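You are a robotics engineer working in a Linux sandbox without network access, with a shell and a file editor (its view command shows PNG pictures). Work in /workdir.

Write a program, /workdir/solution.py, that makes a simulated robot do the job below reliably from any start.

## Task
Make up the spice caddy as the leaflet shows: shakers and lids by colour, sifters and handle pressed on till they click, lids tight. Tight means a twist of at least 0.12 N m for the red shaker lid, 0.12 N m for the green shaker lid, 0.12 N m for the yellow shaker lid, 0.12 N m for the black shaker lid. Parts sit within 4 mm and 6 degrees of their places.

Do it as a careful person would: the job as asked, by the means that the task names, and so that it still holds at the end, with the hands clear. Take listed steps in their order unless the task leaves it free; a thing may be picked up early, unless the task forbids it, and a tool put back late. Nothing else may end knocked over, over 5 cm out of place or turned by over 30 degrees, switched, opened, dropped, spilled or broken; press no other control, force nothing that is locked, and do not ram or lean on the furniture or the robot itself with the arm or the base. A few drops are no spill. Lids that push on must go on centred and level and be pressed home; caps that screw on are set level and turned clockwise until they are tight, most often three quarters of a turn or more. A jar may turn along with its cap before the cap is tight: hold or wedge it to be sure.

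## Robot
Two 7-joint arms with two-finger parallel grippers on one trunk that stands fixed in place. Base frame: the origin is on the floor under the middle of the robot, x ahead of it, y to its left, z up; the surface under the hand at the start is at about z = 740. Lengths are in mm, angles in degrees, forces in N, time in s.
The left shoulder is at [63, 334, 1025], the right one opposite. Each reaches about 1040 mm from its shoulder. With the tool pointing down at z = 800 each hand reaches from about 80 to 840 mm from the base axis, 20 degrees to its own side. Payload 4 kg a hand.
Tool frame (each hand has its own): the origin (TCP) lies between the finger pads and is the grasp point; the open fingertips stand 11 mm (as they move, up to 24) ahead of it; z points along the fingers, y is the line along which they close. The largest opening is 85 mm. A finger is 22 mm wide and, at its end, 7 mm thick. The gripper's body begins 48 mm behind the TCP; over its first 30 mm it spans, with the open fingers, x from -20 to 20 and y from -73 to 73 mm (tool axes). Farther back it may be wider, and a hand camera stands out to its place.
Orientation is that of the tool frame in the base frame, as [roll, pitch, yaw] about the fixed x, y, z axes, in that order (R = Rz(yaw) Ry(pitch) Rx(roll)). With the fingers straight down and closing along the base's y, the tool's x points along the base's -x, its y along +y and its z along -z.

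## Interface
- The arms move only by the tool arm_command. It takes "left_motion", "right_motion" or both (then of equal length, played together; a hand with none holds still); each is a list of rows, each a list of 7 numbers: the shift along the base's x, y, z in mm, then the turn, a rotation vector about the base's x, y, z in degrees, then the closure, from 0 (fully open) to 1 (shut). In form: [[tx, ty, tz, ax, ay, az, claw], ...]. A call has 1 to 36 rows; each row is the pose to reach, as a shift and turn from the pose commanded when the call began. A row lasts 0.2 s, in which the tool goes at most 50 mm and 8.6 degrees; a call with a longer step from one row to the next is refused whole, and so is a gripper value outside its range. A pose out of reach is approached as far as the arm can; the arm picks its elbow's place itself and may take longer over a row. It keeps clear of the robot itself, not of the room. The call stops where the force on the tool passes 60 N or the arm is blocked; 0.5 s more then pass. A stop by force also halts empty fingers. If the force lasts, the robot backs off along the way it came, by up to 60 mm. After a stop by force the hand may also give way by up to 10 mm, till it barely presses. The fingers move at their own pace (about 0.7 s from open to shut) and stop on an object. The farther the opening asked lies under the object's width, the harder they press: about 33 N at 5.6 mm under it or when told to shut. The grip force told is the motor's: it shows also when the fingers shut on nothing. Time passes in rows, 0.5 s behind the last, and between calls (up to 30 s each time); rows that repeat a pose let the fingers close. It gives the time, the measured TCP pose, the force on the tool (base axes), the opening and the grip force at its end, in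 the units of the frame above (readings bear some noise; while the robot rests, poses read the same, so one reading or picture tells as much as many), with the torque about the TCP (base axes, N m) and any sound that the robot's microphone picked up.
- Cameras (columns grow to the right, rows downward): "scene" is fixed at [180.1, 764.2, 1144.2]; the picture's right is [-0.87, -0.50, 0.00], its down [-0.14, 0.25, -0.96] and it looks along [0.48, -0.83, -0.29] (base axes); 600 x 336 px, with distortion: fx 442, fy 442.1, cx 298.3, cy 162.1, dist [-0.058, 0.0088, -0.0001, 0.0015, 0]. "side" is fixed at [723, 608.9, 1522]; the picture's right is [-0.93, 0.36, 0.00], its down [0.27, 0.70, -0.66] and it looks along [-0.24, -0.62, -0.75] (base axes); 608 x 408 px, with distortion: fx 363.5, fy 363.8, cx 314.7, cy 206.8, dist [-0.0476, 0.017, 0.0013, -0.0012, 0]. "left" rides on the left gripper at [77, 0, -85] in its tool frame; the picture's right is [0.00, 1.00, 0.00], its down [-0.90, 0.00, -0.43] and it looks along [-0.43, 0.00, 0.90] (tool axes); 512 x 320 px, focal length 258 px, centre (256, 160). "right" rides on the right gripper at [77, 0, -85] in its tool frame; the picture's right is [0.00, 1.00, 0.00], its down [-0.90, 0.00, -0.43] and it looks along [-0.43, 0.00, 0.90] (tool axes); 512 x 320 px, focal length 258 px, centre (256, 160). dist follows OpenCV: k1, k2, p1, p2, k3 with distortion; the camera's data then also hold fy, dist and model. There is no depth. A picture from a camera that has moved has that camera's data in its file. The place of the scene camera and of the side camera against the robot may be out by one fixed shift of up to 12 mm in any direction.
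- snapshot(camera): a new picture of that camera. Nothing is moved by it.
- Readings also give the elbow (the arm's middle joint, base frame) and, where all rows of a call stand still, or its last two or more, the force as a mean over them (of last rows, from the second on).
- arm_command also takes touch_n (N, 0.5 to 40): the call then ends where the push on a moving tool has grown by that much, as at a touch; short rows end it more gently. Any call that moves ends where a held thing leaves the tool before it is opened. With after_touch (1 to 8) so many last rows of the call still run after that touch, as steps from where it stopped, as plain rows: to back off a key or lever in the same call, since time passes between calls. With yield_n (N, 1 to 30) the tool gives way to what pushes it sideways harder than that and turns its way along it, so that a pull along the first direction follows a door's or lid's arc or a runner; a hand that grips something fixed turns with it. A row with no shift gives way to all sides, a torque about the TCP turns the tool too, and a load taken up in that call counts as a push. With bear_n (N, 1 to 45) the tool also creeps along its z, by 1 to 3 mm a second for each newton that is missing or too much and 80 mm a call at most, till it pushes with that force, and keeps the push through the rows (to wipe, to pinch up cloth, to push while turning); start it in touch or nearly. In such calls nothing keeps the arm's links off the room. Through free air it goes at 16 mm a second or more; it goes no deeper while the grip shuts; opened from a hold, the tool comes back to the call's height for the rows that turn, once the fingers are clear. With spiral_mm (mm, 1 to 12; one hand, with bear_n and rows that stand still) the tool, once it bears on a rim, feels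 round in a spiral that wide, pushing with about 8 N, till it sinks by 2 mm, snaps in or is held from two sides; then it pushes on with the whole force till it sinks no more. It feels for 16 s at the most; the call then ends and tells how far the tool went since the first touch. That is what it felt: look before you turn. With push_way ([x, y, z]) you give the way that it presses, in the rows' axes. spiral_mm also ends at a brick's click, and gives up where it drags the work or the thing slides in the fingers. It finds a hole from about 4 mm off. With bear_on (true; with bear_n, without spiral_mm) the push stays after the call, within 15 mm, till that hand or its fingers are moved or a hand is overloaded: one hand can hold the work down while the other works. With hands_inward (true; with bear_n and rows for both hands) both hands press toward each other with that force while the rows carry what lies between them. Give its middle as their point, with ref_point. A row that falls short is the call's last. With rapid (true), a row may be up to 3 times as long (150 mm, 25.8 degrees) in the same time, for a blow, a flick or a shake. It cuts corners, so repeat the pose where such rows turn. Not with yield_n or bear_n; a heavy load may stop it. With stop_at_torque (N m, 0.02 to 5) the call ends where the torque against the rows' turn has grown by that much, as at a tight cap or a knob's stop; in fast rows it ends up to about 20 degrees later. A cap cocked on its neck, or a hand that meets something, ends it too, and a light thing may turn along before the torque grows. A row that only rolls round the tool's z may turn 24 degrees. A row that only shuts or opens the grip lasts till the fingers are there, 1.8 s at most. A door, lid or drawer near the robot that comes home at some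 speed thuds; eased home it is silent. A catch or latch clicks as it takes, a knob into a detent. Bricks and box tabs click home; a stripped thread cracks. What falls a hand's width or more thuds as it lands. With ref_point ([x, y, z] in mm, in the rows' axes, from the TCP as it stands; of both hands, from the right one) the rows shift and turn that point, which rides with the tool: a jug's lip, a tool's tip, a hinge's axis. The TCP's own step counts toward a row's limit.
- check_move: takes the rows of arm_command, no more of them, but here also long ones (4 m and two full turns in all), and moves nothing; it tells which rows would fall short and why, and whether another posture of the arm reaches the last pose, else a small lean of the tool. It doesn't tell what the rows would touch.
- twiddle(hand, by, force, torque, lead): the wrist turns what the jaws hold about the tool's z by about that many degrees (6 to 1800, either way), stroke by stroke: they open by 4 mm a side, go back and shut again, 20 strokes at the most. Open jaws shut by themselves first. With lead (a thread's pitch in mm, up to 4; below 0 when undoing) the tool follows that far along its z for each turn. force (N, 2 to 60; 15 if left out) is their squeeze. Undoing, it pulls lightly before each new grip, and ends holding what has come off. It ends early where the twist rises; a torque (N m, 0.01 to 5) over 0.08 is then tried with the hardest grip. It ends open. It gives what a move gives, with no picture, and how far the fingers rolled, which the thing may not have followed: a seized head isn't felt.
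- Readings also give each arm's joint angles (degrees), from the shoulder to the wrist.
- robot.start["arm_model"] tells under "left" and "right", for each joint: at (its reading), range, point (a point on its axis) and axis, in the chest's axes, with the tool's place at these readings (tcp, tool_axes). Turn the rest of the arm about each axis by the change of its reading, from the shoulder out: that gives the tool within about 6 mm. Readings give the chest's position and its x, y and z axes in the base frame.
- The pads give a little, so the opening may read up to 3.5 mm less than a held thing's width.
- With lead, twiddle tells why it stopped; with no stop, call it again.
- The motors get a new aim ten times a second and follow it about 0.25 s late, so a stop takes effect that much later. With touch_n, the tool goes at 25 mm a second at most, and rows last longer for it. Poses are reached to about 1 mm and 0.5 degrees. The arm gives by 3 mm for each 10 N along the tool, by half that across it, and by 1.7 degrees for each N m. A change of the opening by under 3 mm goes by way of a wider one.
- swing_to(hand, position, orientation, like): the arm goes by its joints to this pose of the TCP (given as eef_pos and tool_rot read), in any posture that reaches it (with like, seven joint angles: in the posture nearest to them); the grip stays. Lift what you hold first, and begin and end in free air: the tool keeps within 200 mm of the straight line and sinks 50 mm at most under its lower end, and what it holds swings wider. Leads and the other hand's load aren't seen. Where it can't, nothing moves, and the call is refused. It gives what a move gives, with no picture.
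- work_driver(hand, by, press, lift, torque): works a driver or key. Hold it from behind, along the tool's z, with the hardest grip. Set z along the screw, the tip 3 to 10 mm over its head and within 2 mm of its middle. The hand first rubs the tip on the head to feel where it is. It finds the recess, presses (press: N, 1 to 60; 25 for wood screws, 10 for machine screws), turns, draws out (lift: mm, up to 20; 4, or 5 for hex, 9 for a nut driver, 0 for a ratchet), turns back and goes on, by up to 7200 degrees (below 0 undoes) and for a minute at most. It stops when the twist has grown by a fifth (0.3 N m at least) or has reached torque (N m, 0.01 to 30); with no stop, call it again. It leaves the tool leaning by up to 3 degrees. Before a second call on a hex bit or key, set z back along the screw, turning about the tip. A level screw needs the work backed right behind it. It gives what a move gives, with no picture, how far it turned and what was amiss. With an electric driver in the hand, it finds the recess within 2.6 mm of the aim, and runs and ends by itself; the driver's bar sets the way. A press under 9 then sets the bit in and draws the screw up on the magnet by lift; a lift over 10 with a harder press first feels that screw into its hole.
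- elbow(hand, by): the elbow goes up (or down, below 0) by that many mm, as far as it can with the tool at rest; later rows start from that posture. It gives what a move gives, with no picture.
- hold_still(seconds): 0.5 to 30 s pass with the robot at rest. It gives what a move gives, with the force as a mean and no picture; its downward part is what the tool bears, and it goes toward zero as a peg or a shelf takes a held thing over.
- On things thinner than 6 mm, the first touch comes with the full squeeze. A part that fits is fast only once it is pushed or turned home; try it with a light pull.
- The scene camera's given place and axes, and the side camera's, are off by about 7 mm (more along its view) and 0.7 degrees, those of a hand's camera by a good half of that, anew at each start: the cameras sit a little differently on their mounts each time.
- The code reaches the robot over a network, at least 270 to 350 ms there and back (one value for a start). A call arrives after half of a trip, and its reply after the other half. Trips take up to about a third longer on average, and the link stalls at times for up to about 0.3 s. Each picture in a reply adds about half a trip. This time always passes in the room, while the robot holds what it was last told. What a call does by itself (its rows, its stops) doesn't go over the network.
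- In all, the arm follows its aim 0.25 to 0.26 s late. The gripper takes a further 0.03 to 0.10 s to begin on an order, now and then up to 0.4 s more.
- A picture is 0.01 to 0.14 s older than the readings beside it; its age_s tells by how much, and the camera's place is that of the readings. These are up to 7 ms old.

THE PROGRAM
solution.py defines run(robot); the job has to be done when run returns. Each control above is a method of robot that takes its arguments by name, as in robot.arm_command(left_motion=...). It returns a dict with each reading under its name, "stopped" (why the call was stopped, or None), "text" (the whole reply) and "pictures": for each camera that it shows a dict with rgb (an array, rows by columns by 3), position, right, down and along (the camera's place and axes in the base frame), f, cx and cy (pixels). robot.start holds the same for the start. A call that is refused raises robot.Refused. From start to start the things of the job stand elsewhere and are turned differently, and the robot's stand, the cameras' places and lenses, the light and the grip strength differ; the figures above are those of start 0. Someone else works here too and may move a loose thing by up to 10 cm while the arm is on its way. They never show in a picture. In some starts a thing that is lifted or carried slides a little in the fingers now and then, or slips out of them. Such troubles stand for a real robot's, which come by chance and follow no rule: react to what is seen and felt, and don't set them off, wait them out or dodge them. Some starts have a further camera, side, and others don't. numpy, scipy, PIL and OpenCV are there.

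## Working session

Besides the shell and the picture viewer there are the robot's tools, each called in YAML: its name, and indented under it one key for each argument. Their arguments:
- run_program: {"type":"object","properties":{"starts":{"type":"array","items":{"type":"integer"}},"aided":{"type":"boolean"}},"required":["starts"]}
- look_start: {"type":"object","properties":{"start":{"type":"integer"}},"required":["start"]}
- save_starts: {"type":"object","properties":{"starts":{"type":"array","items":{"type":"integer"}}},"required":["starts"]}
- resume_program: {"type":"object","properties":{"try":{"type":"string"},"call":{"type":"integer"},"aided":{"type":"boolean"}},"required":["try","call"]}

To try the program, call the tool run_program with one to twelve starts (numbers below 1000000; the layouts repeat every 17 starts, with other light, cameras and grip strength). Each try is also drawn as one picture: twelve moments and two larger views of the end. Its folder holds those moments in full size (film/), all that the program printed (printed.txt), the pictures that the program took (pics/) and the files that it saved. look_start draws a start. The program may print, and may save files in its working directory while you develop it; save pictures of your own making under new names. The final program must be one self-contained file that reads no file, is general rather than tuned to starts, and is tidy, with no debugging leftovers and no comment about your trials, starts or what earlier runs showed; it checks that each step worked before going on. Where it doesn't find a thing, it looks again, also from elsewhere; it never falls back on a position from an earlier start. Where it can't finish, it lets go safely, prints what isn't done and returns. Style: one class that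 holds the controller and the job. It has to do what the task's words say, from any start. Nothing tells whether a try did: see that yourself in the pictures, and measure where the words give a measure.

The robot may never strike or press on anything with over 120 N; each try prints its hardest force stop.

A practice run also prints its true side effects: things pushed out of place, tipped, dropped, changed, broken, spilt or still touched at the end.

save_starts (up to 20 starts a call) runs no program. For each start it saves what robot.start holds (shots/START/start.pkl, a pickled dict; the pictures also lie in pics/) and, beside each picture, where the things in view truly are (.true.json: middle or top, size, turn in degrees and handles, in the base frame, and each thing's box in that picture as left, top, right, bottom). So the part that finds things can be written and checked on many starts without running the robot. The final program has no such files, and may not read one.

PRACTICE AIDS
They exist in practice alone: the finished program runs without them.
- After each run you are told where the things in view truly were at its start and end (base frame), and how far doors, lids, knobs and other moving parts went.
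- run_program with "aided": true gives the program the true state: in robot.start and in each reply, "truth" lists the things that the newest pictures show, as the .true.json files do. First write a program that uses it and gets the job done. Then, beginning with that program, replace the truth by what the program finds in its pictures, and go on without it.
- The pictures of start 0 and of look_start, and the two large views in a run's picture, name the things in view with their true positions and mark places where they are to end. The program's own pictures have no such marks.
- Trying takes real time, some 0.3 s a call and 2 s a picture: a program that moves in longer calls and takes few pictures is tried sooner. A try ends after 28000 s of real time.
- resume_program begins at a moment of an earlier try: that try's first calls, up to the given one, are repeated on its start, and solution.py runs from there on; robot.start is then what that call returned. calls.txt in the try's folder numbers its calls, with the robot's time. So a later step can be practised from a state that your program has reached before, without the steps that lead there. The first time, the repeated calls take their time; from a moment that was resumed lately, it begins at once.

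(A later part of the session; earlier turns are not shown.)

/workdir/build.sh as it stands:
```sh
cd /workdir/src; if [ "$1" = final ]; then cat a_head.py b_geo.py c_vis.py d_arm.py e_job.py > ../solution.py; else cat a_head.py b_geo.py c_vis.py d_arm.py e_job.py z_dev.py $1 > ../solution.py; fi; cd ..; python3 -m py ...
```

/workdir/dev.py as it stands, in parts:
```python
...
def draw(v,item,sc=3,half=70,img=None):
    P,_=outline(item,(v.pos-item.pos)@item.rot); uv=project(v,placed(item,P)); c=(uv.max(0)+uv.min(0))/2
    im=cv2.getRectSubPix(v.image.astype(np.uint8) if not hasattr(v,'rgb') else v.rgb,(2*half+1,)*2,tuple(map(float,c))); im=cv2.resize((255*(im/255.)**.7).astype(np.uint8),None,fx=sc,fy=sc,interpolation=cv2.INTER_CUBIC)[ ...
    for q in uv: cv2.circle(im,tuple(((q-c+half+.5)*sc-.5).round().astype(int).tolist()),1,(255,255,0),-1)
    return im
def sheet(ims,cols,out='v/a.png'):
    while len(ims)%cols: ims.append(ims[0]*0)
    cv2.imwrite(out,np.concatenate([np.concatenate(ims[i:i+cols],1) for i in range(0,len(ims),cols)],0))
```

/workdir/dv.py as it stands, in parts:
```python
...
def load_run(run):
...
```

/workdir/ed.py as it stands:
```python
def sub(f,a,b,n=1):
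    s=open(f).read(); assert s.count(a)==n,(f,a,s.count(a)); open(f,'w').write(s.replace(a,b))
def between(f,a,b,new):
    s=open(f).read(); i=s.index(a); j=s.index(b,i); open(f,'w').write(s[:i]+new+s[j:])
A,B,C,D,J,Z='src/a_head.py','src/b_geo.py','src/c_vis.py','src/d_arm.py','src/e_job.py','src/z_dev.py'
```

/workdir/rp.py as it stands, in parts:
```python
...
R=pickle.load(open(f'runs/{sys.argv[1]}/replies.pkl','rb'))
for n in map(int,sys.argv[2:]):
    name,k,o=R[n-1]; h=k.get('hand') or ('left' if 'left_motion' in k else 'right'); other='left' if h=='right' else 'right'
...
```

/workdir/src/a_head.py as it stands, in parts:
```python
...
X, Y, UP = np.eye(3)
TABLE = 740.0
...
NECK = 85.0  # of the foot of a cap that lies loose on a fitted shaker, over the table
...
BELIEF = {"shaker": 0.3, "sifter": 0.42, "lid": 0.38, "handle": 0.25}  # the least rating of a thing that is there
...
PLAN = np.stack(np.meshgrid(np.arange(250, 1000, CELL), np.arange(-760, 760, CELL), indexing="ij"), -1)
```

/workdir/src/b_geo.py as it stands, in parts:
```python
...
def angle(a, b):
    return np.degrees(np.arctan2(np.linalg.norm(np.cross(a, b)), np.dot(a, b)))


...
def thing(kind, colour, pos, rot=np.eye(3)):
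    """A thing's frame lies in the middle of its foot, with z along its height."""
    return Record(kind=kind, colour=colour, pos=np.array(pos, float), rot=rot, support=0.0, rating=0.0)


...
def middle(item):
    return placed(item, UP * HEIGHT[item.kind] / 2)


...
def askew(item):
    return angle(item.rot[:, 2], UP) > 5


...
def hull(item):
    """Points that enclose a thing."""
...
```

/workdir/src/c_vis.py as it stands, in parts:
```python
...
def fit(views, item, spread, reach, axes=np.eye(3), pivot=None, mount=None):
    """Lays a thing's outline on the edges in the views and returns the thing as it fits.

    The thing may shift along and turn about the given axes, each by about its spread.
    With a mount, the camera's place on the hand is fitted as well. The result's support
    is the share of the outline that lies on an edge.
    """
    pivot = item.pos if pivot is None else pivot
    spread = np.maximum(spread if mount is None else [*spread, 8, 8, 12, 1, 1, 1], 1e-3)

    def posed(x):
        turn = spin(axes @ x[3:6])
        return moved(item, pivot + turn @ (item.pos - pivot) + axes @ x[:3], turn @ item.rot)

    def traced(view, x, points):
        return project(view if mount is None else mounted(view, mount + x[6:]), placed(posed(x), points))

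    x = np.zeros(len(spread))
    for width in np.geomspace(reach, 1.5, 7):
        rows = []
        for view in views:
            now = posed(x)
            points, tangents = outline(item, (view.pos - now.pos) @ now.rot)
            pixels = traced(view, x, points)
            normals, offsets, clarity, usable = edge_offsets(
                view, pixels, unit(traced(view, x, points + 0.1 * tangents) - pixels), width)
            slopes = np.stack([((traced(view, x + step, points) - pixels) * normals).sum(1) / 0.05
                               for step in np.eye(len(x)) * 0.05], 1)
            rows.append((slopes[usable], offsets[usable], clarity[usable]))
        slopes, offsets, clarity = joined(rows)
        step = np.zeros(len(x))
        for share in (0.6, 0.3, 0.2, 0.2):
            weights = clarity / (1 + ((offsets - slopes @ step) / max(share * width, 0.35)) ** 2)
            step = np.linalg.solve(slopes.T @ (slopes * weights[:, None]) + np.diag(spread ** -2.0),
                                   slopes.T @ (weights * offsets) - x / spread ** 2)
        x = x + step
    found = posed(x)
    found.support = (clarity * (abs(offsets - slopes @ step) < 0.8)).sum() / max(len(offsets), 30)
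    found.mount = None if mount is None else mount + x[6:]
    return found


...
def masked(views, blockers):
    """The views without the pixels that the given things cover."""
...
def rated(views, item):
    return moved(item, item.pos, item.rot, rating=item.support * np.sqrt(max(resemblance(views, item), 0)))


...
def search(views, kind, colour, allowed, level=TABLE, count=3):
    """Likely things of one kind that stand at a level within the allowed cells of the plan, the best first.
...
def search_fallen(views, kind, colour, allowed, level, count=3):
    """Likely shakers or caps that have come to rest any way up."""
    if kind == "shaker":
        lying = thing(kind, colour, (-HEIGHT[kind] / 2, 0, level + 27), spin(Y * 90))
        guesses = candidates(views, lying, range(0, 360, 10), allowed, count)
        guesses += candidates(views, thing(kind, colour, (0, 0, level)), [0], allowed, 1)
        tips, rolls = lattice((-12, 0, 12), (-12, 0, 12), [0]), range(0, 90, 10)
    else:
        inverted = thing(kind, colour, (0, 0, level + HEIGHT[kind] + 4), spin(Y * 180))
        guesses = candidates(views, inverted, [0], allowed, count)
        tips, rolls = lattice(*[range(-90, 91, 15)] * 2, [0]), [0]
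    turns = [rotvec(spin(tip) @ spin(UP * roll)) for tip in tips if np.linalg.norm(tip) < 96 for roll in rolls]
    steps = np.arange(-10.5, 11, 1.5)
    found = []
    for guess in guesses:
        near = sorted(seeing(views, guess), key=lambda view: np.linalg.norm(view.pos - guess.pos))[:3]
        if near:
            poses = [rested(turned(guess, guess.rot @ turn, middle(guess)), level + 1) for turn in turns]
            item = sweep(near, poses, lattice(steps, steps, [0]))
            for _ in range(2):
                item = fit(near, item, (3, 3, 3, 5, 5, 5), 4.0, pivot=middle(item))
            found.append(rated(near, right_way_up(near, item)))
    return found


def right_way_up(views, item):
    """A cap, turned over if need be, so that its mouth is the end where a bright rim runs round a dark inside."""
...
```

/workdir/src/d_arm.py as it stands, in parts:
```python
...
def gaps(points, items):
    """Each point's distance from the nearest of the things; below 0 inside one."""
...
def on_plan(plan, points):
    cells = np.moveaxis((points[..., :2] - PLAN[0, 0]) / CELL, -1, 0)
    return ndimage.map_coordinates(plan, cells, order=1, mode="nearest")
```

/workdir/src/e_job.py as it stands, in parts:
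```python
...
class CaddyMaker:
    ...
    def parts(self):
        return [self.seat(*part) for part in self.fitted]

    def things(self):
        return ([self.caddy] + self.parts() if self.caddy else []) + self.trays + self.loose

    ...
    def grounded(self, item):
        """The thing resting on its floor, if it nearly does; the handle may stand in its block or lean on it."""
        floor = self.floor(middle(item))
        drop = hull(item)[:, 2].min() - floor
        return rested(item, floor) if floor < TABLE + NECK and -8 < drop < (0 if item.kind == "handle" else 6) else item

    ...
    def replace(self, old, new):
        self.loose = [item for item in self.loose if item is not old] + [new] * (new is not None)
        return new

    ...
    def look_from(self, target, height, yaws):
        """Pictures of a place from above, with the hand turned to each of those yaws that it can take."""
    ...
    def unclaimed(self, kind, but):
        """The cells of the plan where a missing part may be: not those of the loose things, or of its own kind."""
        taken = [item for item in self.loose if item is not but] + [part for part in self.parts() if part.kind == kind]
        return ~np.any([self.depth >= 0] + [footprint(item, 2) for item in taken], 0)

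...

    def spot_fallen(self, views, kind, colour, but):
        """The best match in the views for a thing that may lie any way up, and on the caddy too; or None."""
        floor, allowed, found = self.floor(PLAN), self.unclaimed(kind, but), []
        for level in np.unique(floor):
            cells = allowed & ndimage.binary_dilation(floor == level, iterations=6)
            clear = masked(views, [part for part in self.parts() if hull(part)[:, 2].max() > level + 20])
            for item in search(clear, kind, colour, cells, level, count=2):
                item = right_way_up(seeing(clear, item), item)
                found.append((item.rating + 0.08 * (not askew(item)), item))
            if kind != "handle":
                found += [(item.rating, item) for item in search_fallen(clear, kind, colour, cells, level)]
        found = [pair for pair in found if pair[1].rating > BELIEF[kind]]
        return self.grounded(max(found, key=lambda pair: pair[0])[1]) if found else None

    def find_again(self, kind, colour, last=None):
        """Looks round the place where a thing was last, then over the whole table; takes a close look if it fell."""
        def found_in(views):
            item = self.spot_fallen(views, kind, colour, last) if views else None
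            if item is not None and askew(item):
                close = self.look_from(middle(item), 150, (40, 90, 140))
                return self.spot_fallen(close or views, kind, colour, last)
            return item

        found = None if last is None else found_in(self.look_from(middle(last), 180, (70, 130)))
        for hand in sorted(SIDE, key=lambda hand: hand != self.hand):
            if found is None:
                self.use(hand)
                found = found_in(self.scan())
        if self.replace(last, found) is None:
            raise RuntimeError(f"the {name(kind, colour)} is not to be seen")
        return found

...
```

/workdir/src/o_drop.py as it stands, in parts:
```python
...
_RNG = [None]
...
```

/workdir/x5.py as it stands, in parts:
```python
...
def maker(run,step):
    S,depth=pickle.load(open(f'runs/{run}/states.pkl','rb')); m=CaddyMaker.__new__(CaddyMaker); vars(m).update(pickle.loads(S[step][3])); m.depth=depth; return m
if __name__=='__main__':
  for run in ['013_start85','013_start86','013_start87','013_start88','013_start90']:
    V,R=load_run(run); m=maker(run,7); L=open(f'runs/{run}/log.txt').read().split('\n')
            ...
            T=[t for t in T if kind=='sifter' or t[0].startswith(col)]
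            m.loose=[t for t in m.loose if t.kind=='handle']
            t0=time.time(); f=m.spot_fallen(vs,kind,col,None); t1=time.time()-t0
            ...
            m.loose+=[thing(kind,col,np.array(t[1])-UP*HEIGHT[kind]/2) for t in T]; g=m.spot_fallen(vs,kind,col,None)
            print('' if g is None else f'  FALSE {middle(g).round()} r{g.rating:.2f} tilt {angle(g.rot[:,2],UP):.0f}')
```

```bash
cd /workdir && python3 - <<'E'
from ed import *
sub(C,'''    for width in np.geomspace(reach, 1.5, 7):
        rows = []
''','''    for width in np.geomspace(reach, 1.5, 7):
        rows, count = [], 0
''')
sub(C,'''            rows.append((slopes[usable], offsets[usable], clarity[usable]))
''','''            rows.append((slopes[usable], offsets[usable], clarity[usable]))
            count += len(points)
''')
sub(C,'''    found.mount = None''','''    found.shown = len(offsets) / count
    found.mount = None''')
sub(C,'''    With a mount, the camera's place on the hand is fitted as well. The result's support
    is the share of the outline that lies on an edge.''','''    With a mount, the camera's place on the hand is fitted as well. The result tells what share
    of the outline is shown, and its support is the share of that which lies on an edge.''')
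sub(B,'support=0.0, rating=0.0)','shown=0.0, support=0.0, rating=0.0)')
between(J,'    def spot_fallen','    def find_again','''    def spot_fallen(self, views, kind, colour, but):
        """The best match in the views for a thing that may lie any way up, and on the caddy too; or None."""
        floor, allowed = self.floor(PLAN), self.unclaimed(kind, but)
        others = [item for item in self.things() if item is not but]
        best, most = None, BELIEF[kind]
        for level in np.unique(floor):
            cells = allowed & ndimage.binary_dilation(floor == level, iterations=6)
            clear = masked(views, [part for part in self.parts() if hull(part)[:, 2].max() > level + 20])
            found = [right_way_up(clear, item) for item in search(clear, kind, colour, cells, level, count=2)]
            for item in found + search_fallen(clear, kind, colour, cells, level) * (kind != "handle"):
                core = middle(item) + 0.6 * (hull(item) - middle(item))
                rests = -7 < hull(item)[:, 2].min() - level < 12 and on_plan(cells, middle(item)[None]).all()
                worth = item.rating * min(item.shown / 0.6, 1) - 0.08 * askew(item)
                if rests and worth > most and (level == TABLE + NECK or gaps(core, others).min() > -1):
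                    best, most = self.grounded(item), worth
        return best

''')
sub(J,'''            for item in found + search_fallen(clear, kind, colour, cells, level) * (kind != "handle"):
''','''            if kind != "handle":
                found += search_fallen(clear, kind, colour, cells, level)
            for item in found:
''')
s=open('x5.py').read()
s=s.replace("m.loose=[t for t in m.loose if t.kind=='handle']","m.loose=[t for t in m.loose if t.kind=='handle']; T0=T; T=T+[(u['name'],u['centre'],u['tilt']) for u in vs[0].truth if u['name']==T0[0][0]]")
s=s.replace("""print('' if g is None""","""IM+=[draw(v,g,sc=2,half=60) for v in vs] if g is not None else []
            print('' if g is None""").replace("if __name__=='__main__':","if __name__=='__main__':\n  IM=[]").replace("['013_start85','013_start86','013_start87','013_start88','013_start90']","sys.argv[2:]")+"  if IM: sheet(IM,6,sys.argv[1])\n"
open('x5.py','w').write(s)
E
sh build.sh; (OMP_NUM_THREADS=1 python3 x5.py v/a.png 013_start85 013_start86 013_start90 > o1.txt 2>&1 & OMP_NUM_THREADS=1 python3 x5.py v/b.png 013_start87 013_start88 > o2.txt 2>&1; wait); cat o1.txt o2.txt | grep -v -E "7(45|49|56) [0-3] 0 r0.[6-9]\S* \S* plan \S* \S*$"
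```

```text
1642 solution.py
85 169 sifter None [-1, 0, 0] 835 1 0 r0.90 5s plan -15 -2
85 187 sifter None [0, 0, 0] 835 1 0 r0.87 5s plan -18 -2
85 205 sifter None [-1, -2, -2] 835 0 0 r0.94 4s plan -18 -2
86 169 sifter None [0, 1, 2] 835 0 0 r0.65 5s plan -20 -2
86 205 sifter None [0, 0, 2] 745 4 0 r0.69 4s plan 9 11  FALSE [ 674. -315.  761.] r0.72 tilt 135
86 240 lid red [31, 0, -38] 835 90 0 r0.62 2s plan -41 -1  FALSE [545. -90. 797.] r0.62 tilt 90
90 268 lid green [21, -7, -41] 838 87 27 r0.73 2s plan -30 0
87 181 sifter None [1, 0, 1] 779 0 0 r0.77 4s plan -6 -0
87 218 sifter None [1, 0, 2] 745 4 0 r0.87 4s plan 10 8
87 236 sifter None [0, 0, 2] 745 3 0 r0.89 4s plan 10 10  FALSE [ 827. -108.  759.] r0.53 tilt 92
87 254 lid red [3, -2, 0] 759 161 162 r0.51 2s plan -25 10
013_start87 272 lid green NONE [('green shaker lid', [147.0, 135.0, 58.0], 180), ('green shaker lid', [147.0, 135.0, 58.0], 180)]
88 177 sifter None [-1, 0, 2] 749 4 0 r0.70 4s plan 10 26
88 195 sifter None [-1, 0, 2] 745 5 0 r0.74 4s plan 10 40
88 258 lid red [-1, 1, 1] 786 178 180 r0.59 3s plan -46 1
```

```bash
cd /workdir && cat > x6.py <<'E'
from x5 import *
ims=[]
for run,n,kind,col,claim in [('013_start86',205,'sifter',None,1),('013_start86',240,'lid','red',0),('013_start90',268,'lid','green',0),('013_start87',236,'sifter',None,1)]:
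    V,R=load_run(run); m=maker(run,7); vs=[V[k] for k in V if n-4<=k<=n][-2:]
    m.loose=[t for t in m.loose if t.kind=='handle']
    if claim: m.loose+=[thing(kind,col,np.array(u['centre'])-UP*5) for v in vs for u in v.truth if u['name'].endswith('sifter')]
    f=m.spot_fallen(vs,kind,col,None); print(f.support,f.shown,f.rating)
    ims+=[draw(v,f,sc=3,half=60) for v in vs]
sheet(ims,4)
E
python3 x6.py
```

```text
0.9530921 0.8260869565217391 0.7174624
0.8092674 0.6785714285714286 0.61839575
0.87353843 0.6823529411764706 0.7348106
0.8807224 0.717391304347826 0.5342911
```

View /workdir/v/a.png

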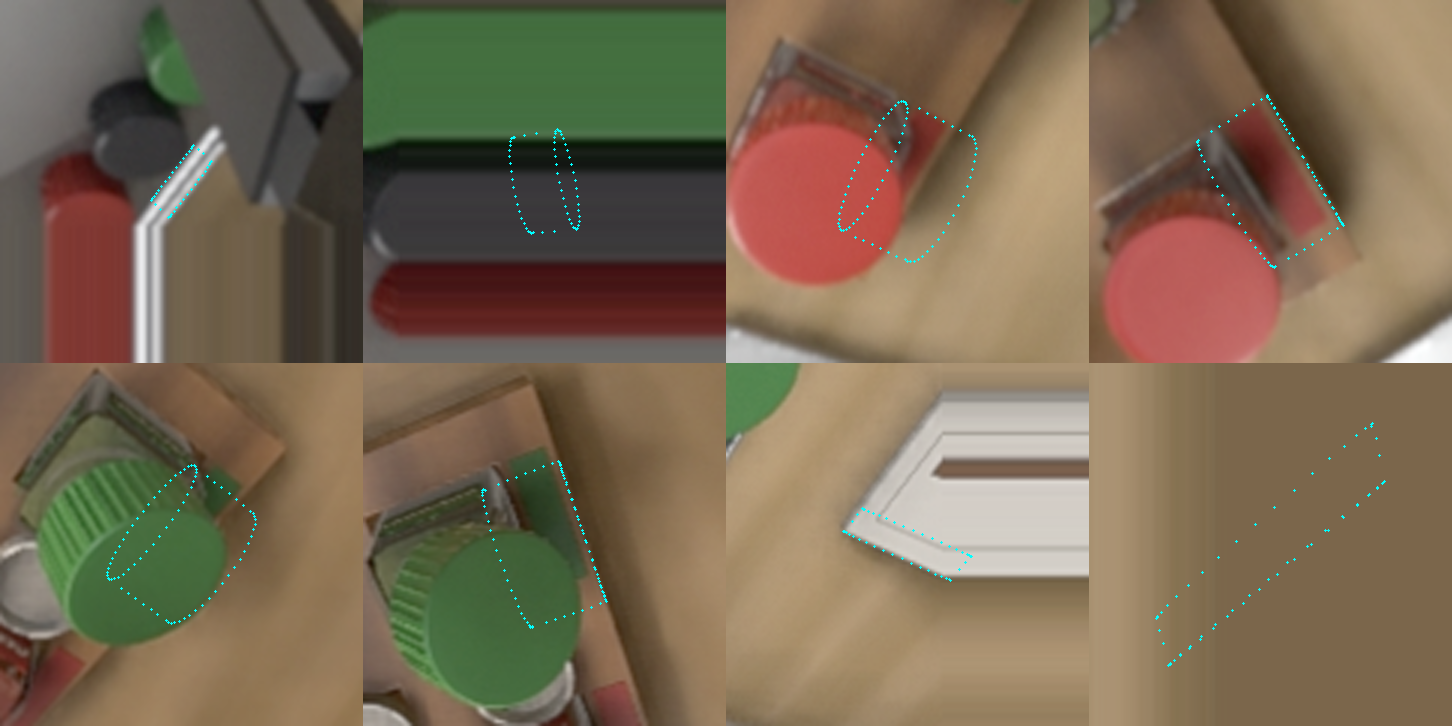

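```bash
cd /workdir && python3 - <<'E'
from ed import *
sub(C,'found.shown = len(offsets) / count','found.shown = len(views) * len(offsets) / count')
sub(C,'''    With a mount, the camera's place on the hand is fitted as well. The result tells what share
    of the outline is shown, and its support is the share of that which lies on an edge.''','''    With a mount, the camera's place on the hand is fitted as well. The result tells how many whole
    outlines' worth the views have shown, and its support is the share of that which lies on an edge.''')
sub(C,'''            found.append(rated(near, right_way_up(near, item)))
    return found
''','''            found.append(rated(near, right_way_up(near, item)))
    return [item for item in found if askew(item)]
''')
sub(B,'return angle(item.rot[:, 2], UP) > 5','return angle(item.rot[:, 2], UP) > 6')
sub(J,'''                worth = item.rating * min(item.shown / 0.6, 1) - 0.08 * askew(item)
''','''                worth = item.rating * min(item.shown / (1.5 if askew(item) else 0.6), 1) + 0.08 * (not askew(item))
''')
sub(J,'''        best, most = None, BELIEF[kind]
''','''        best, most = None, BELIEF[kind]
''')
sub(J,'''                if rests and worth > most and (level == TABLE + NECK or gaps(core, others).min() > -1):
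''','''                apart = level == TABLE + NECK or gaps(core, others).min() > -1
                if rests and apart and item.rating > BELIEF[kind] and worth > most:
''')
sub(J,'found_in(self.look_from(middle(last), 180, (70, 130)))','found_in(self.look_from(middle(last), 180, (40, 90, 140)))')
E
cat > src/o_slip.py <<'E'
_OPT.update(kinds=("shaker", "sifter", "lid", "handle"), left=0, p=0.5)
def _hook(s, step):
    if _RNG[0] is None: _RNG[0] = np.random.default_rng(int(abs(s.robot.start["left_eef_pos"][0]) * 1000 + abs(s.robot.start["right_eef_pos"][1]) * 10) + _OPT.get("seed", 0))
    _OPT["left"] = int(3 <= step <= 15 and _RNG[0].random() < 0.4)
_OPT["hook"] = _hook
E
sh build.sh "o_drop.py o_slip.py"; OMP_NUM_THREADS=1 python3 x5.py v/a.png 013_start86 013_start90 | grep -v -E "7(45|49|56) [0-3] 0 r0.[6-9]\S* \S* plan \S* \S*$"
```

```text
1663 solution.py
86 169 sifter None [0, 1, 2] 835 0 0 r0.65 5s plan -20 -2  FALSE [ 678. -275.  763.] r0.42 tilt 56
86 205 sifter None [0, 0, 0] 835 0 0 r0.60 4s plan -19 -2
86 240 lid red [-1, 1, 1] 835 0 0 r0.51 2s plan 2 2
90 268 lid green [-1, 1, 7] 838 34 27 r0.38 2s plan 3 6
```

run_program:
  starts: [89,91,92,93,94,95,96,97]
  aided: true

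```text
start 89: the program ran to its end; ended at 1206 s after 432 calls; force stops 0; side effects: none; picture: runs/014_start89/film.png
truly, at the start (base frame, mm): spice caddy middle [699.0, 66.0, 757.0], turned -90.0 degrees; paprika shaker middle [734.0, 328.0, 788.0], turned -51.0 degrees; oregano shaker middle [533.0, 410.0, 784.0], turned -129.0 degrees; garlic shaker middle [658.0, 293.0, 788.0], turned -84.0 degrees; pepper shaker middle [758.0, 417.0, 788.0], turned 94.0 degrees; white sifter middle [650.0, -80.0, 749.0], turned 90.0 degrees; red shaker lid middle [735.0, -202.0, 756.0], turned 90.0 degrees; white sifter middle [574.0, -108.0, 745.0], turned -74.0 degrees; green shaker lid middle [735.0, -82.0, 756.0], turned 90.0 degrees; white sifter middle [650.0, -200.0, 749.0], turned 90.0 degrees; yellow shaker lid middle [735.0, -262.0, 756.0], turned 90.0 degrees; white sifter middle [555.0, -203.0, 745.0], turned 107.0 degrees; black shaker lid middle [735.0, -142.0, 756.0], turned 90.0 degrees; caddy handle middle [779.0, -326.0, 764.0], turned -86.0 degrees; lid tray middle [695.0, -200.0, 754.0], turned -90.0 degrees; shaker tray middle [702.0, 345.0, 746.0], turned -86.0 degrees
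truly, at the end (base frame, mm): spice caddy middle [473.0, 65.0, 757.0], turned -90.0 degrees; paprika shaker middle [427.0, 112.0, 792.0], turned -91.0 degrees; oregano shaker middle [427.0, 19.0, 792.0], turned 179.0 degrees; garlic shaker middle [519.0, 110.0, 792.0], turned 179.0 degrees; pepper shaker middle [518.0, 19.0, 792.0], turned 179.0 degrees; white sifter middle [518.0, 19.0, 834.0], turned 126.0 degrees; red shaker lid middle [427.0, 112.0, 831.0], turned 13.0 degrees; white sifter middle [519.0, 110.0, 834.0], turned -135.0 degrees; green shaker lid middle [427.0, 19.0, 831.0], turned 103.0 degrees; white sifter middle [427.0, 19.0, 834.0], turned 119.0 degrees; yellow shaker lid middle [519.0, 110.0, 831.0], turned -1.0 degrees; white sifter middle [427.0, 112.0, 834.0], turned 75.0 degrees; black shaker lid middle [518.0, 19.0, 831.0], turned -152.0 degrees; caddy handle middle [473.0, 65.0, 826.0], turned -152.0 degrees; lid tray middle [695.0, -200.0, 754.0], turned -90.0 degrees; shaker tray middle [702.0, 345.0, 746.0], turned -86.0 degrees
setback in fit_lid black (the held thing left the tool)
setback in fit_handle (the held thing left the tool)
setback in fit_handle (it found no way there; nothing moved)
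fitted 13 t 1205.3 calls 433 real 1271

start 91: the program ran to its end; ended at 1303 s after 485 calls; force stops 0; side effects: none; picture: runs/014_start91/film.png
truly, at the start (base frame, mm): spice caddy middle [694.0, 20.0, 757.0], turned -99.0 degrees; paprika shaker middle [723.0, 219.0, 788.0], turned 142.0 degrees; oregano shaker middle [533.0, 364.0, 784.0], turned -64.0 degrees; garlic shaker middle [537.0, 170.0, 784.0], turned 88.0 degrees; pepper shaker middle [802.0, 412.0, 784.0], turned -12.0 degrees; white sifter middle [676.0, -189.0, 749.0], turned 93.0 degrees; red shaker lid middle [767.0, -307.0, 756.0], turned 93.0 degrees; white sifter middle [559.0, -209.0, 745.0], turned 30.0 degrees; green shaker lid middle [761.0, -187.0, 756.0], turned 93.0 degrees; white sifter middle [581.0, -301.0, 745.0], turned 171.0 degrees; yellow shaker lid middle [770.0, -367.0, 756.0], turned 93.0 degrees; white sifter middle [574.0, -365.0, 745.0], turned -11.0 degrees; black shaker lid middle [764.0, -247.0, 756.0], turned 93.0 degrees; caddy handle middle [733.0, -421.0, 819.0], turned 93.0 degrees; lid tray middle [727.0, -307.0, 754.0], turned -87.0 degrees; shaker tray middle [695.0, 250.0, 746.0], turned -90.0 degrees
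truly, at the end (base frame, mm): spice caddy middle [546.0, 0.0, 757.0], turned -100.0 degrees; paprika shaker middle [509.0, 53.0, 792.0], turned 170.0 degrees; oregano shaker middle [493.0, -38.0, 792.0], turned -100.0 degrees; garlic shaker middle [598.0, 38.0, 792.0], turned -10.0 degrees; pepper shaker middle [583.0, -53.0, 792.0], turned 78.0 degrees; white sifter middle [583.0, -53.0, 834.0], turned 97.0 degrees; red shaker lid middle [509.0, 53.0, 831.0], turned 7.0 degrees; white sifter middle [509.0, 53.0, 834.0], turned -11.0 degrees; green shaker lid middle [493.0, -38.0, 831.0], turned 54.0 degrees; white sifter middle [492.0, -38.0, 834.0], turned 176.0 degrees; yellow shaker lid middle [598.0, 38.0, 831.0], turned 74.0 degrees; white sifter middle [598.0, 38.0, 834.0], turned -81.0 degrees; black shaker lid middle [583.0, -53.0, 831.0], turned -102.0 degrees; caddy handle middle [546.0, 0.0, 826.0], turned 166.0 degrees; lid tray middle [727.0, -307.0, 754.0], turned -87.0 degrees; shaker tray middle [695.0, 250.0, 746.0], turned -90.0 degrees
setback in fit_sifter black (the held thing left the tool)
setback in fit_lid green (the held thing left the tool)
setback in fit_lid yellow (the held thing left the tool)
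setback in fit_lid black (the held thing left the tool)
fitted 13 t 1302.7 calls 486 real 1350

start 92: the program ran to its end; ended at 708 s after 278 calls; force stops 0; side effects: none; picture: runs/014_start92/film.png
truly, at the start (base frame, mm): spice caddy middle [728.0, -10.0, 757.0], turned 89.0 degrees; paprika shaker middle [753.0, 204.0, 788.0], turned 86.0 degrees; oregano shaker middle [678.0, 404.0, 784.0], turned 140.0 degrees; garlic shaker middle [647.0, 202.0, 788.0], turned -88.0 degrees; pepper shaker middle [852.0, 395.0, 784.0], turned 163.0 degrees; white sifter middle [533.0, -168.0, 745.0], turned -121.0 degrees; red shaker lid middle [744.0, -296.0, 756.0], turned 90.0 degrees; white sifter middle [659.0, -235.0, 749.0], turned 90.0 degrees; green shaker lid middle [744.0, -176.0, 756.0], turned 90.0 degrees; white sifter middle [551.0, -280.0, 745.0], turned 179.0 degrees; yellow shaker lid middle [744.0, -356.0, 756.0], turned 90.0 degrees; white sifter middle [549.0, -349.0, 745.0], turned 140.0 degrees; black shaker lid middle [744.0, -236.0, 756.0], turned 90.0 degrees; caddy handle middle [705.0, -410.0, 819.0], turned 90.0 degrees; shaker tray middle [695.0, 250.0, 746.0], turned -90.0 degrees
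truly, at the end (base frame, mm): spice caddy middle [539.0, 9.0, 757.0], turned 89.0 degrees; paprika shaker middle [584.0, -37.0, 792.0], turned 178.0 degrees; oregano shaker middle [587.0, 55.0, 792.0], turned -1.0 degrees; garlic shaker middle [493.0, -35.0, 792.0], turned -92.0 degrees; pepper shaker middle [494.0, 57.0, 792.0], turned 89.0 degrees; white sifter middle [584.0, -37.0, 834.0], turned -32.0 degrees; red shaker lid middle [744.0, -296.0, 756.0], turned 90.0 degrees; white sifter middle [586.0, -129.0, 745.0], turned -130.0 degrees; green shaker lid middle [744.0, -176.0, 756.0], turned 90.0 degrees; white sifter middle [587.0, 55.0, 834.0], turned 117.0 degrees; yellow shaker lid middle [744.0, -356.0, 756.0], turned 90.0 degrees; white sifter middle [493.0, -35.0, 834.0], turned 171.0 degrees; black shaker lid middle [744.0, -236.0, 756.0], turned 90.0 degrees; caddy handle middle [705.0, -410.0, 819.0], turned 90.0 degrees; lid tray middle [704.0, -295.0, 754.0], turned -90.0 degrees; shaker tray middle [695.0, 250.0, 746.0], turned -90.0 degrees
setback in fit_shaker green (the held thing left the tool)
setback in fit_sifter red (the held thing left the tool)
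setback in fit_sifter black (the left hand fell short of its aim)
setback in fit_sifter black (the left hand fell short of its aim)
setback in fit_sifter black (the left hand fell short of its aim)
setback in fit_sifter black (the left hand fell short of its aim)
setback in fit_sifter black (the left hand fell short of its aim)
not done: fit_sifter black
not done: fit_lid red
not done: fit_lid green
not done: fit_lid yellow
not done: fit_lid black
not done: fit_handle
not done: inspect
fitted 7 t 708.1 calls 279 real 729

start 93: the program ran to its end; ended at 867 s after 321 calls; force stops 0; side effects: none; picture: runs/014_start93/film.png
truly, at the start (base frame, mm): spice caddy middle [596.0, 157.0, 757.0], turned -90.0 degrees; paprika shaker middle [619.0, 432.0, 788.0], turned -136.0 degrees; oregano shaker middle [532.0, 529.0, 784.0], turned 81.0 degrees; garlic shaker middle [572.0, 347.0, 788.0], turned 138.0 degrees; pepper shaker middle [742.0, 497.0, 784.0], turned 140.0 degrees; white sifter middle [550.0, -30.0, 749.0], turned 90.0 degrees; red shaker lid middle [635.0, -152.0, 756.0], turned 90.0 degrees; white sifter middle [550.0, -90.0, 749.0], turned 90.0 degrees; green shaker lid middle [635.0, -32.0, 756.0], turned 90.0 degrees; white sifter middle [550.0, -150.0, 749.0], turned 90.0 degrees; yellow shaker lid middle [635.0, -212.0, 756.0], turned 90.0 degrees; white sifter middle [463.0, -227.0, 745.0], turned -95.0 degrees; black shaker lid middle [721.0, -110.0, 752.0], turned 138.0 degrees; caddy handle middle [595.0, -265.0, 819.0], turned 90.0 degrees; shaker tray middle [595.0, 400.0, 746.0], turned -90.0 degrees; lid tray middle [595.0, -150.0, 754.0], turned -90.0 degrees
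truly, at the end (base frame, mm): spice caddy middle [409.0, 147.0, 757.0], turned -90.0 degrees; paprika shaker middle [364.0, 194.0, 792.0], turned 180.0 degrees; oregano shaker middle [363.0, 102.0, 792.0], turned 90.0 degrees; garlic shaker middle [456.0, 193.0, 792.0], turned 90.0 degrees; pepper shaker middle [454.0, 101.0, 792.0], turned 180.0 degrees; white sifter middle [420.0, -39.0, 745.0], turned 33.0 degrees; red shaker lid middle [635.0, -152.0, 756.0], turned 90.0 degrees; white sifter middle [364.0, 194.0, 834.0], turned 30.0 degrees; green shaker lid middle [635.0, -32.0, 756.0], turned 90.0 degrees; white sifter middle [363.0, 102.0, 834.0], turned 126.0 degrees; yellow shaker lid middle [635.0, -212.0, 756.0], turned 90.0 degrees; white sifter middle [364.0, 103.0, 845.0], turned -46.0 degrees; black shaker lid middle [721.0, -110.0, 752.0], turned 138.0 degrees; caddy handle middle [595.0, -265.0, 819.0], turned 90.0 degrees; shaker tray middle [595.0, 400.0, 746.0], turned -90.0 degrees; lid tray middle [595.0, -150.0, 754.0], turned -90.0 degrees
setback in fit_sifter green (the right hand fell short of its aim)
setback in fit_sifter green (the sifter does not go in)
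setback in fit_sifter green (the sifter does not click)
setback in fit_sifter green (the right hand met something on its way down)
setback in fit_sifter green (the right hand met something on its way down)
not done: fit_sifter green
not done: fit_sifter yellow
not done: fit_sifter black
not done: fit_lid red
not done: fit_lid green
not done: fit_lid yellow
not done: fit_lid black
not done: fit_handle
not done: inspect
fitted 5 t 867.3 calls 322 real 1070

start 94: the program ran to its end; ended at 1024 s after 366 calls; force stops 0; side effects: none; picture: runs/014_start94/film.png
truly, at the start (base frame, mm): spice caddy middle [647.0, 29.0, 757.0], turned -94.0 degrees; paprika shaker middle [692.0, 262.0, 788.0], turned 101.0 degrees; oregano shaker middle [618.0, 327.0, 788.0], turned -76.0 degrees; garlic shaker middle [597.0, 252.0, 788.0], turned -88.0 degrees; pepper shaker middle [811.0, 291.0, 784.0], turned -139.0 degrees; white sifter middle [469.0, -91.0, 745.0], turned 61.0 degrees; red shaker lid middle [685.0, -252.0, 756.0], turned 90.0 degrees; white sifter middle [502.0, -170.0, 745.0], turned 128.0 degrees; green shaker lid middle [685.0, -132.0, 756.0], turned 90.0 degrees; white sifter middle [529.0, -246.0, 745.0], turned -136.0 degrees; yellow shaker lid middle [685.0, -312.0, 756.0], turned 90.0 degrees; white sifter middle [600.0, -310.0, 749.0], turned 90.0 degrees; black shaker lid middle [685.0, -192.0, 756.0], turned 90.0 degrees; caddy handle middle [645.0, -365.0, 819.0], turned 90.0 degrees; shaker tray middle [645.0, 300.0, 746.0], turned -90.0 degrees; lid tray middle [645.0, -250.0, 754.0], turned -90.0 degrees
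truly, at the end (base frame, mm): spice caddy middle [479.0, 68.0, 757.0], turned -95.0 degrees; paprika shaker middle [438.0, 118.0, 792.0], turned 83.0 degrees; oregano shaker middle [430.0, 26.0, 792.0], turned -6.0 degrees; garlic shaker middle [529.0, 110.0, 792.0], turned 174.0 degrees; pepper shaker middle [521.0, 18.0, 792.0], turned -6.0 degrees; white sifter middle [430.0, 26.0, 834.0], turned 70.0 degrees; red shaker lid middle [438.0, 118.0, 831.0], turned 112.0 degrees; white sifter middle [529.0, 110.0, 834.0], turned -104.0 degrees; green shaker lid middle [430.0, 26.0, 831.0], turned 69.0 degrees; white sifter middle [438.0, 118.0, 834.0], turned -158.0 degrees; yellow shaker lid middle [529.0, 110.0, 831.0], turned -51.0 degrees; white sifter middle [521.0, 18.0, 834.0], turned 114.0 degrees; black shaker lid middle [521.0, 18.0, 831.0], turned -123.0 degrees; caddy handle middle [479.0, 68.0, 826.0], turned 104.0 degrees; lid tray middle [645.0, -250.0, 754.0], turned -90.0 degrees; shaker tray middle [645.0, 300.0, 746.0], turned -90.0 degrees
setback in fit_shaker green (the held thing left the tool)
fitted 13 t 1023.7 calls 367 real 1081

start 95: the program ran to its end; ended at 1094 s after 401 calls; force stops 0; side effects: none; picture: runs/014_start95/film.png
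truly, at the start (base frame, mm): spice caddy middle [615.0, 51.0, 757.0], turned 165.0 degrees; paprika shaker middle [654.0, 245.0, 788.0], turned -83.0 degrees; oregano shaker middle [461.0, 359.0, 784.0], turned 41.0 degrees; garlic shaker middle [578.0, 237.0, 788.0], turned 170.0 degrees; pepper shaker middle [632.0, 329.0, 788.0], turned -38.0 degrees; white sifter middle [555.0, -112.0, 749.0], turned 0.0 degrees; red shaker lid middle [719.0, -280.0, 752.0], turned -82.0 degrees; white sifter middle [550.0, -190.0, 749.0], turned 90.0 degrees; green shaker lid middle [635.0, -132.0, 756.0], turned 90.0 degrees; white sifter middle [550.0, -250.0, 749.0], turned 90.0 degrees; yellow shaker lid middle [635.0, -312.0, 756.0], turned 90.0 degrees; white sifter middle [570.0, -304.0, 749.0], turned 86.0 degrees; black shaker lid middle [635.0, -192.0, 756.0], turned 90.0 degrees; caddy handle middle [595.0, -365.0, 819.0], turned 90.0 degrees; lid tray middle [595.0, -250.0, 754.0], turned -90.0 degrees; shaker tray middle [604.0, 290.0, 746.0], turned -86.0 degrees
truly, at the end (base frame, mm): spice caddy middle [474.0, 62.0, 757.0], turned 158.0 degrees; paprika shaker middle [533.0, 89.0, 792.0], turned 158.0 degrees; oregano shaker middle [448.0, 122.0, 792.0], turned -22.0 degrees; garlic shaker middle [500.0, 2.0, 792.0], turned -113.0 degrees; pepper shaker middle [414.0, 36.0, 792.0], turned -23.0 degrees; white sifter middle [414.0, 36.0, 834.0], turned -68.0 degrees; red shaker lid middle [533.0, 89.0, 831.0], turned -23.0 degrees; white sifter middle [533.0, 89.0, 834.0], turned 173.0 degrees; green shaker lid middle [448.0, 122.0, 831.0], turned -8.0 degrees; white sifter middle [448.0, 122.0, 834.0], turned 82.0 degrees; yellow shaker lid middle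 [500.0, 2.0, 831.0], turned -98.0 degrees; white sifter middle [500.0, 2.0, 834.0], turned -146.0 degrees; black shaker lid middle [414.0, 36.0, 831.0], turned 27.0 degrees; caddy handle middle [474.0, 62.0, 826.0], turned 107.0 degrees; lid tray middle [595.0, -250.0, 754.0], turned -90.0 degrees; shaker tray middle [604.0, 290.0, 746.0], turned -86.0 degrees
setback in fit_shaker red (the held thing left the tool)
setback in fit_lid yellow (the held thing left the tool)
setback in fit_lid black (the held thing left the tool)
fitted 13 t 1093.8 calls 402 real 1167

start 96: the program ran to its end; ended at 972 s after 349 calls; force stops 0; side effects: none; picture: runs/014_start96/film.png
truly, at the start (base frame, mm): spice caddy middle [604.0, 162.0, 757.0], turned -69.0 degrees; paprika shaker middle [643.0, 352.0, 788.0], turned -87.0 degrees; oregano shaker middle [432.0, 392.0, 784.0], turned -75.0 degrees; garlic shaker middle [570.0, 370.0, 788.0], turned 3.0 degrees; pepper shaker middle [643.0, 448.0, 788.0], turned -92.0 degrees; white sifter middle [442.0, -51.0, 745.0], turned 166.0 degrees; red shaker lid middle [654.0, -158.0, 756.0], turned 95.0 degrees; white sifter middle [564.0, -105.0, 749.0], turned 95.0 degrees; green shaker lid middle [643.0, -39.0, 756.0], turned 95.0 degrees; white sifter middle [569.0, -164.0, 749.0], turned 95.0 degrees; yellow shaker lid middle [660.0, -218.0, 756.0], turned 95.0 degrees; white sifter middle [460.0, -181.0, 745.0], turned 103.0 degrees; black shaker lid middle [648.0, -99.0, 756.0], turned 95.0 degrees; caddy handle middle [625.0, -275.0, 819.0], turned 95.0 degrees; lid tray middle [614.0, -160.0, 754.0], turned -85.0 degrees; shaker tray middle [595.0, 400.0, 746.0], turned -90.0 degrees
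truly, at the end (base frame, mm): spice caddy middle [446.0, 113.0, 757.0], turned -69.0 degrees; paprika shaker middle [387.0, 139.0, 792.0], turned -162.0 degrees; oregano shaker middle [420.0, 53.0, 792.0], turned -70.0 degrees; garlic shaker middle [473.0, 172.0, 792.0], turned -71.0 degrees; pepper shaker middle [506.0, 86.0, 792.0], turned 110.0 degrees; white sifter middle [387.0, 139.0, 834.0], turned -176.0 degrees; red shaker lid middle [387.0, 139.0, 831.0], turned 24.0 degrees; white sifter middle [420.0, 53.0, 834.0], turned 113.0 degrees; green shaker lid middle [420.0, 53.0, 831.0], turned 85.0 degrees; white sifter middle [473.0, 172.0, 834.0], turned 37.0 degrees; yellow shaker lid middle [473.0, 172.0, 831.0], turned 130.0 degrees; white sifter middle [506.0, 86.0, 834.0], turned -147.0 degrees; black shaker lid middle [506.0, 86.0, 831.0], turned -155.0 degrees; caddy handle middle [446.0, 113.0, 826.0], turned 164.0 degrees; shaker tray middle [595.0, 400.0, 746.0], turned -90.0 degrees; lid tray middle [614.0, -160.0, 754.0], turned -85.0 degrees
setback in fit_sifter green (the held thing left the tool)
fitted 13 t 972.1 calls 350 real 1035

start 97: the program ran to its end; ended at 1129 s after 416 calls; force stops 0; side effects: none; picture: runs/014_start97/film.png
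truly, at the start (base frame, mm): spice caddy middle [637.0, 77.0, 757.0], turned -92.0 degrees; paprika shaker middle [667.0, 281.0, 788.0], turned -64.0 degrees; oregano shaker middle [597.0, 348.0, 788.0], turned -94.0 degrees; garlic shaker middle [494.0, 309.0, 784.0], turned -164.0 degrees; pepper shaker middle [631.0, 467.0, 784.0], turned 98.0 degrees; white sifter middle [480.0, -85.0, 745.0], turned 115.0 degrees; red shaker lid middle [708.0, -239.0, 756.0], turned 92.0 degrees; white sifter middle [622.0, -179.0, 749.0], turned 92.0 degrees; green shaker lid middle [705.0, -119.0, 756.0], turned 92.0 degrees; white sifter middle [519.0, -275.0, 745.0], turned -150.0 degrees; yellow shaker lid middle [710.0, -299.0, 756.0], turned 92.0 degrees; white sifter middle [521.0, -371.0, 745.0], turned 161.0 degrees; black shaker lid middle [707.0, -179.0, 756.0], turned 92.0 degrees; caddy handle middle [672.0, -353.0, 819.0], turned 92.0 degrees; shaker tray middle [645.0, 300.0, 746.0], turned -90.0 degrees; caddy leaflet middle [887.0, 84.0, 873.0], turned -90.0 degrees
truly, at the end (base frame, mm): spice caddy middle [490.0, 71.0, 757.0], turned -105.0 degrees; paprika shaker middle [456.0, 127.0, 792.0], turned -15.0 degrees; oregano shaker middle [434.0, 37.0, 792.0], turned -105.0 degrees; garlic shaker middle [546.0, 105.0, 792.0], turned 75.0 degrees; pepper shaker middle [523.0, 15.0, 792.0], turned 165.0 degrees; white sifter middle [434.0, 37.0, 834.0], turned 110.0 degrees; red shaker lid middle [456.0, 127.0, 831.0], turned 3.0 degrees; white sifter middle [456.0, 127.0, 834.0], turned 48.0 degrees; green shaker lid middle [434.0, 37.0, 831.0], turned 48.0 degrees; white sifter middle [523.0, 15.0, 834.0], turned -61.0 degrees; yellow shaker lid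 middle [546.0, 105.0, 831.0], turned -58.0 degrees; white sifter middle [546.0, 105.0, 834.0], turned 87.0 degrees; black shaker lid middle [523.0, 15.0, 831.0], turned -165.0 degrees; caddy handle middle [490.0, 71.0, 826.0], turned -52.0 degrees; shaker tray middle [645.0, 300.0, 746.0], turned -90.0 degrees; lid tray middle [668.0, -238.0, 754.0], turned -88.0 degrees
setback in fit_sifter green (the held thing left the tool)
setback in fit_lid black (the held thing left the tool)
setback in fit_handle (the held thing left the tool)
fitted 13 t 1128.6 calls 417 real 1211
```

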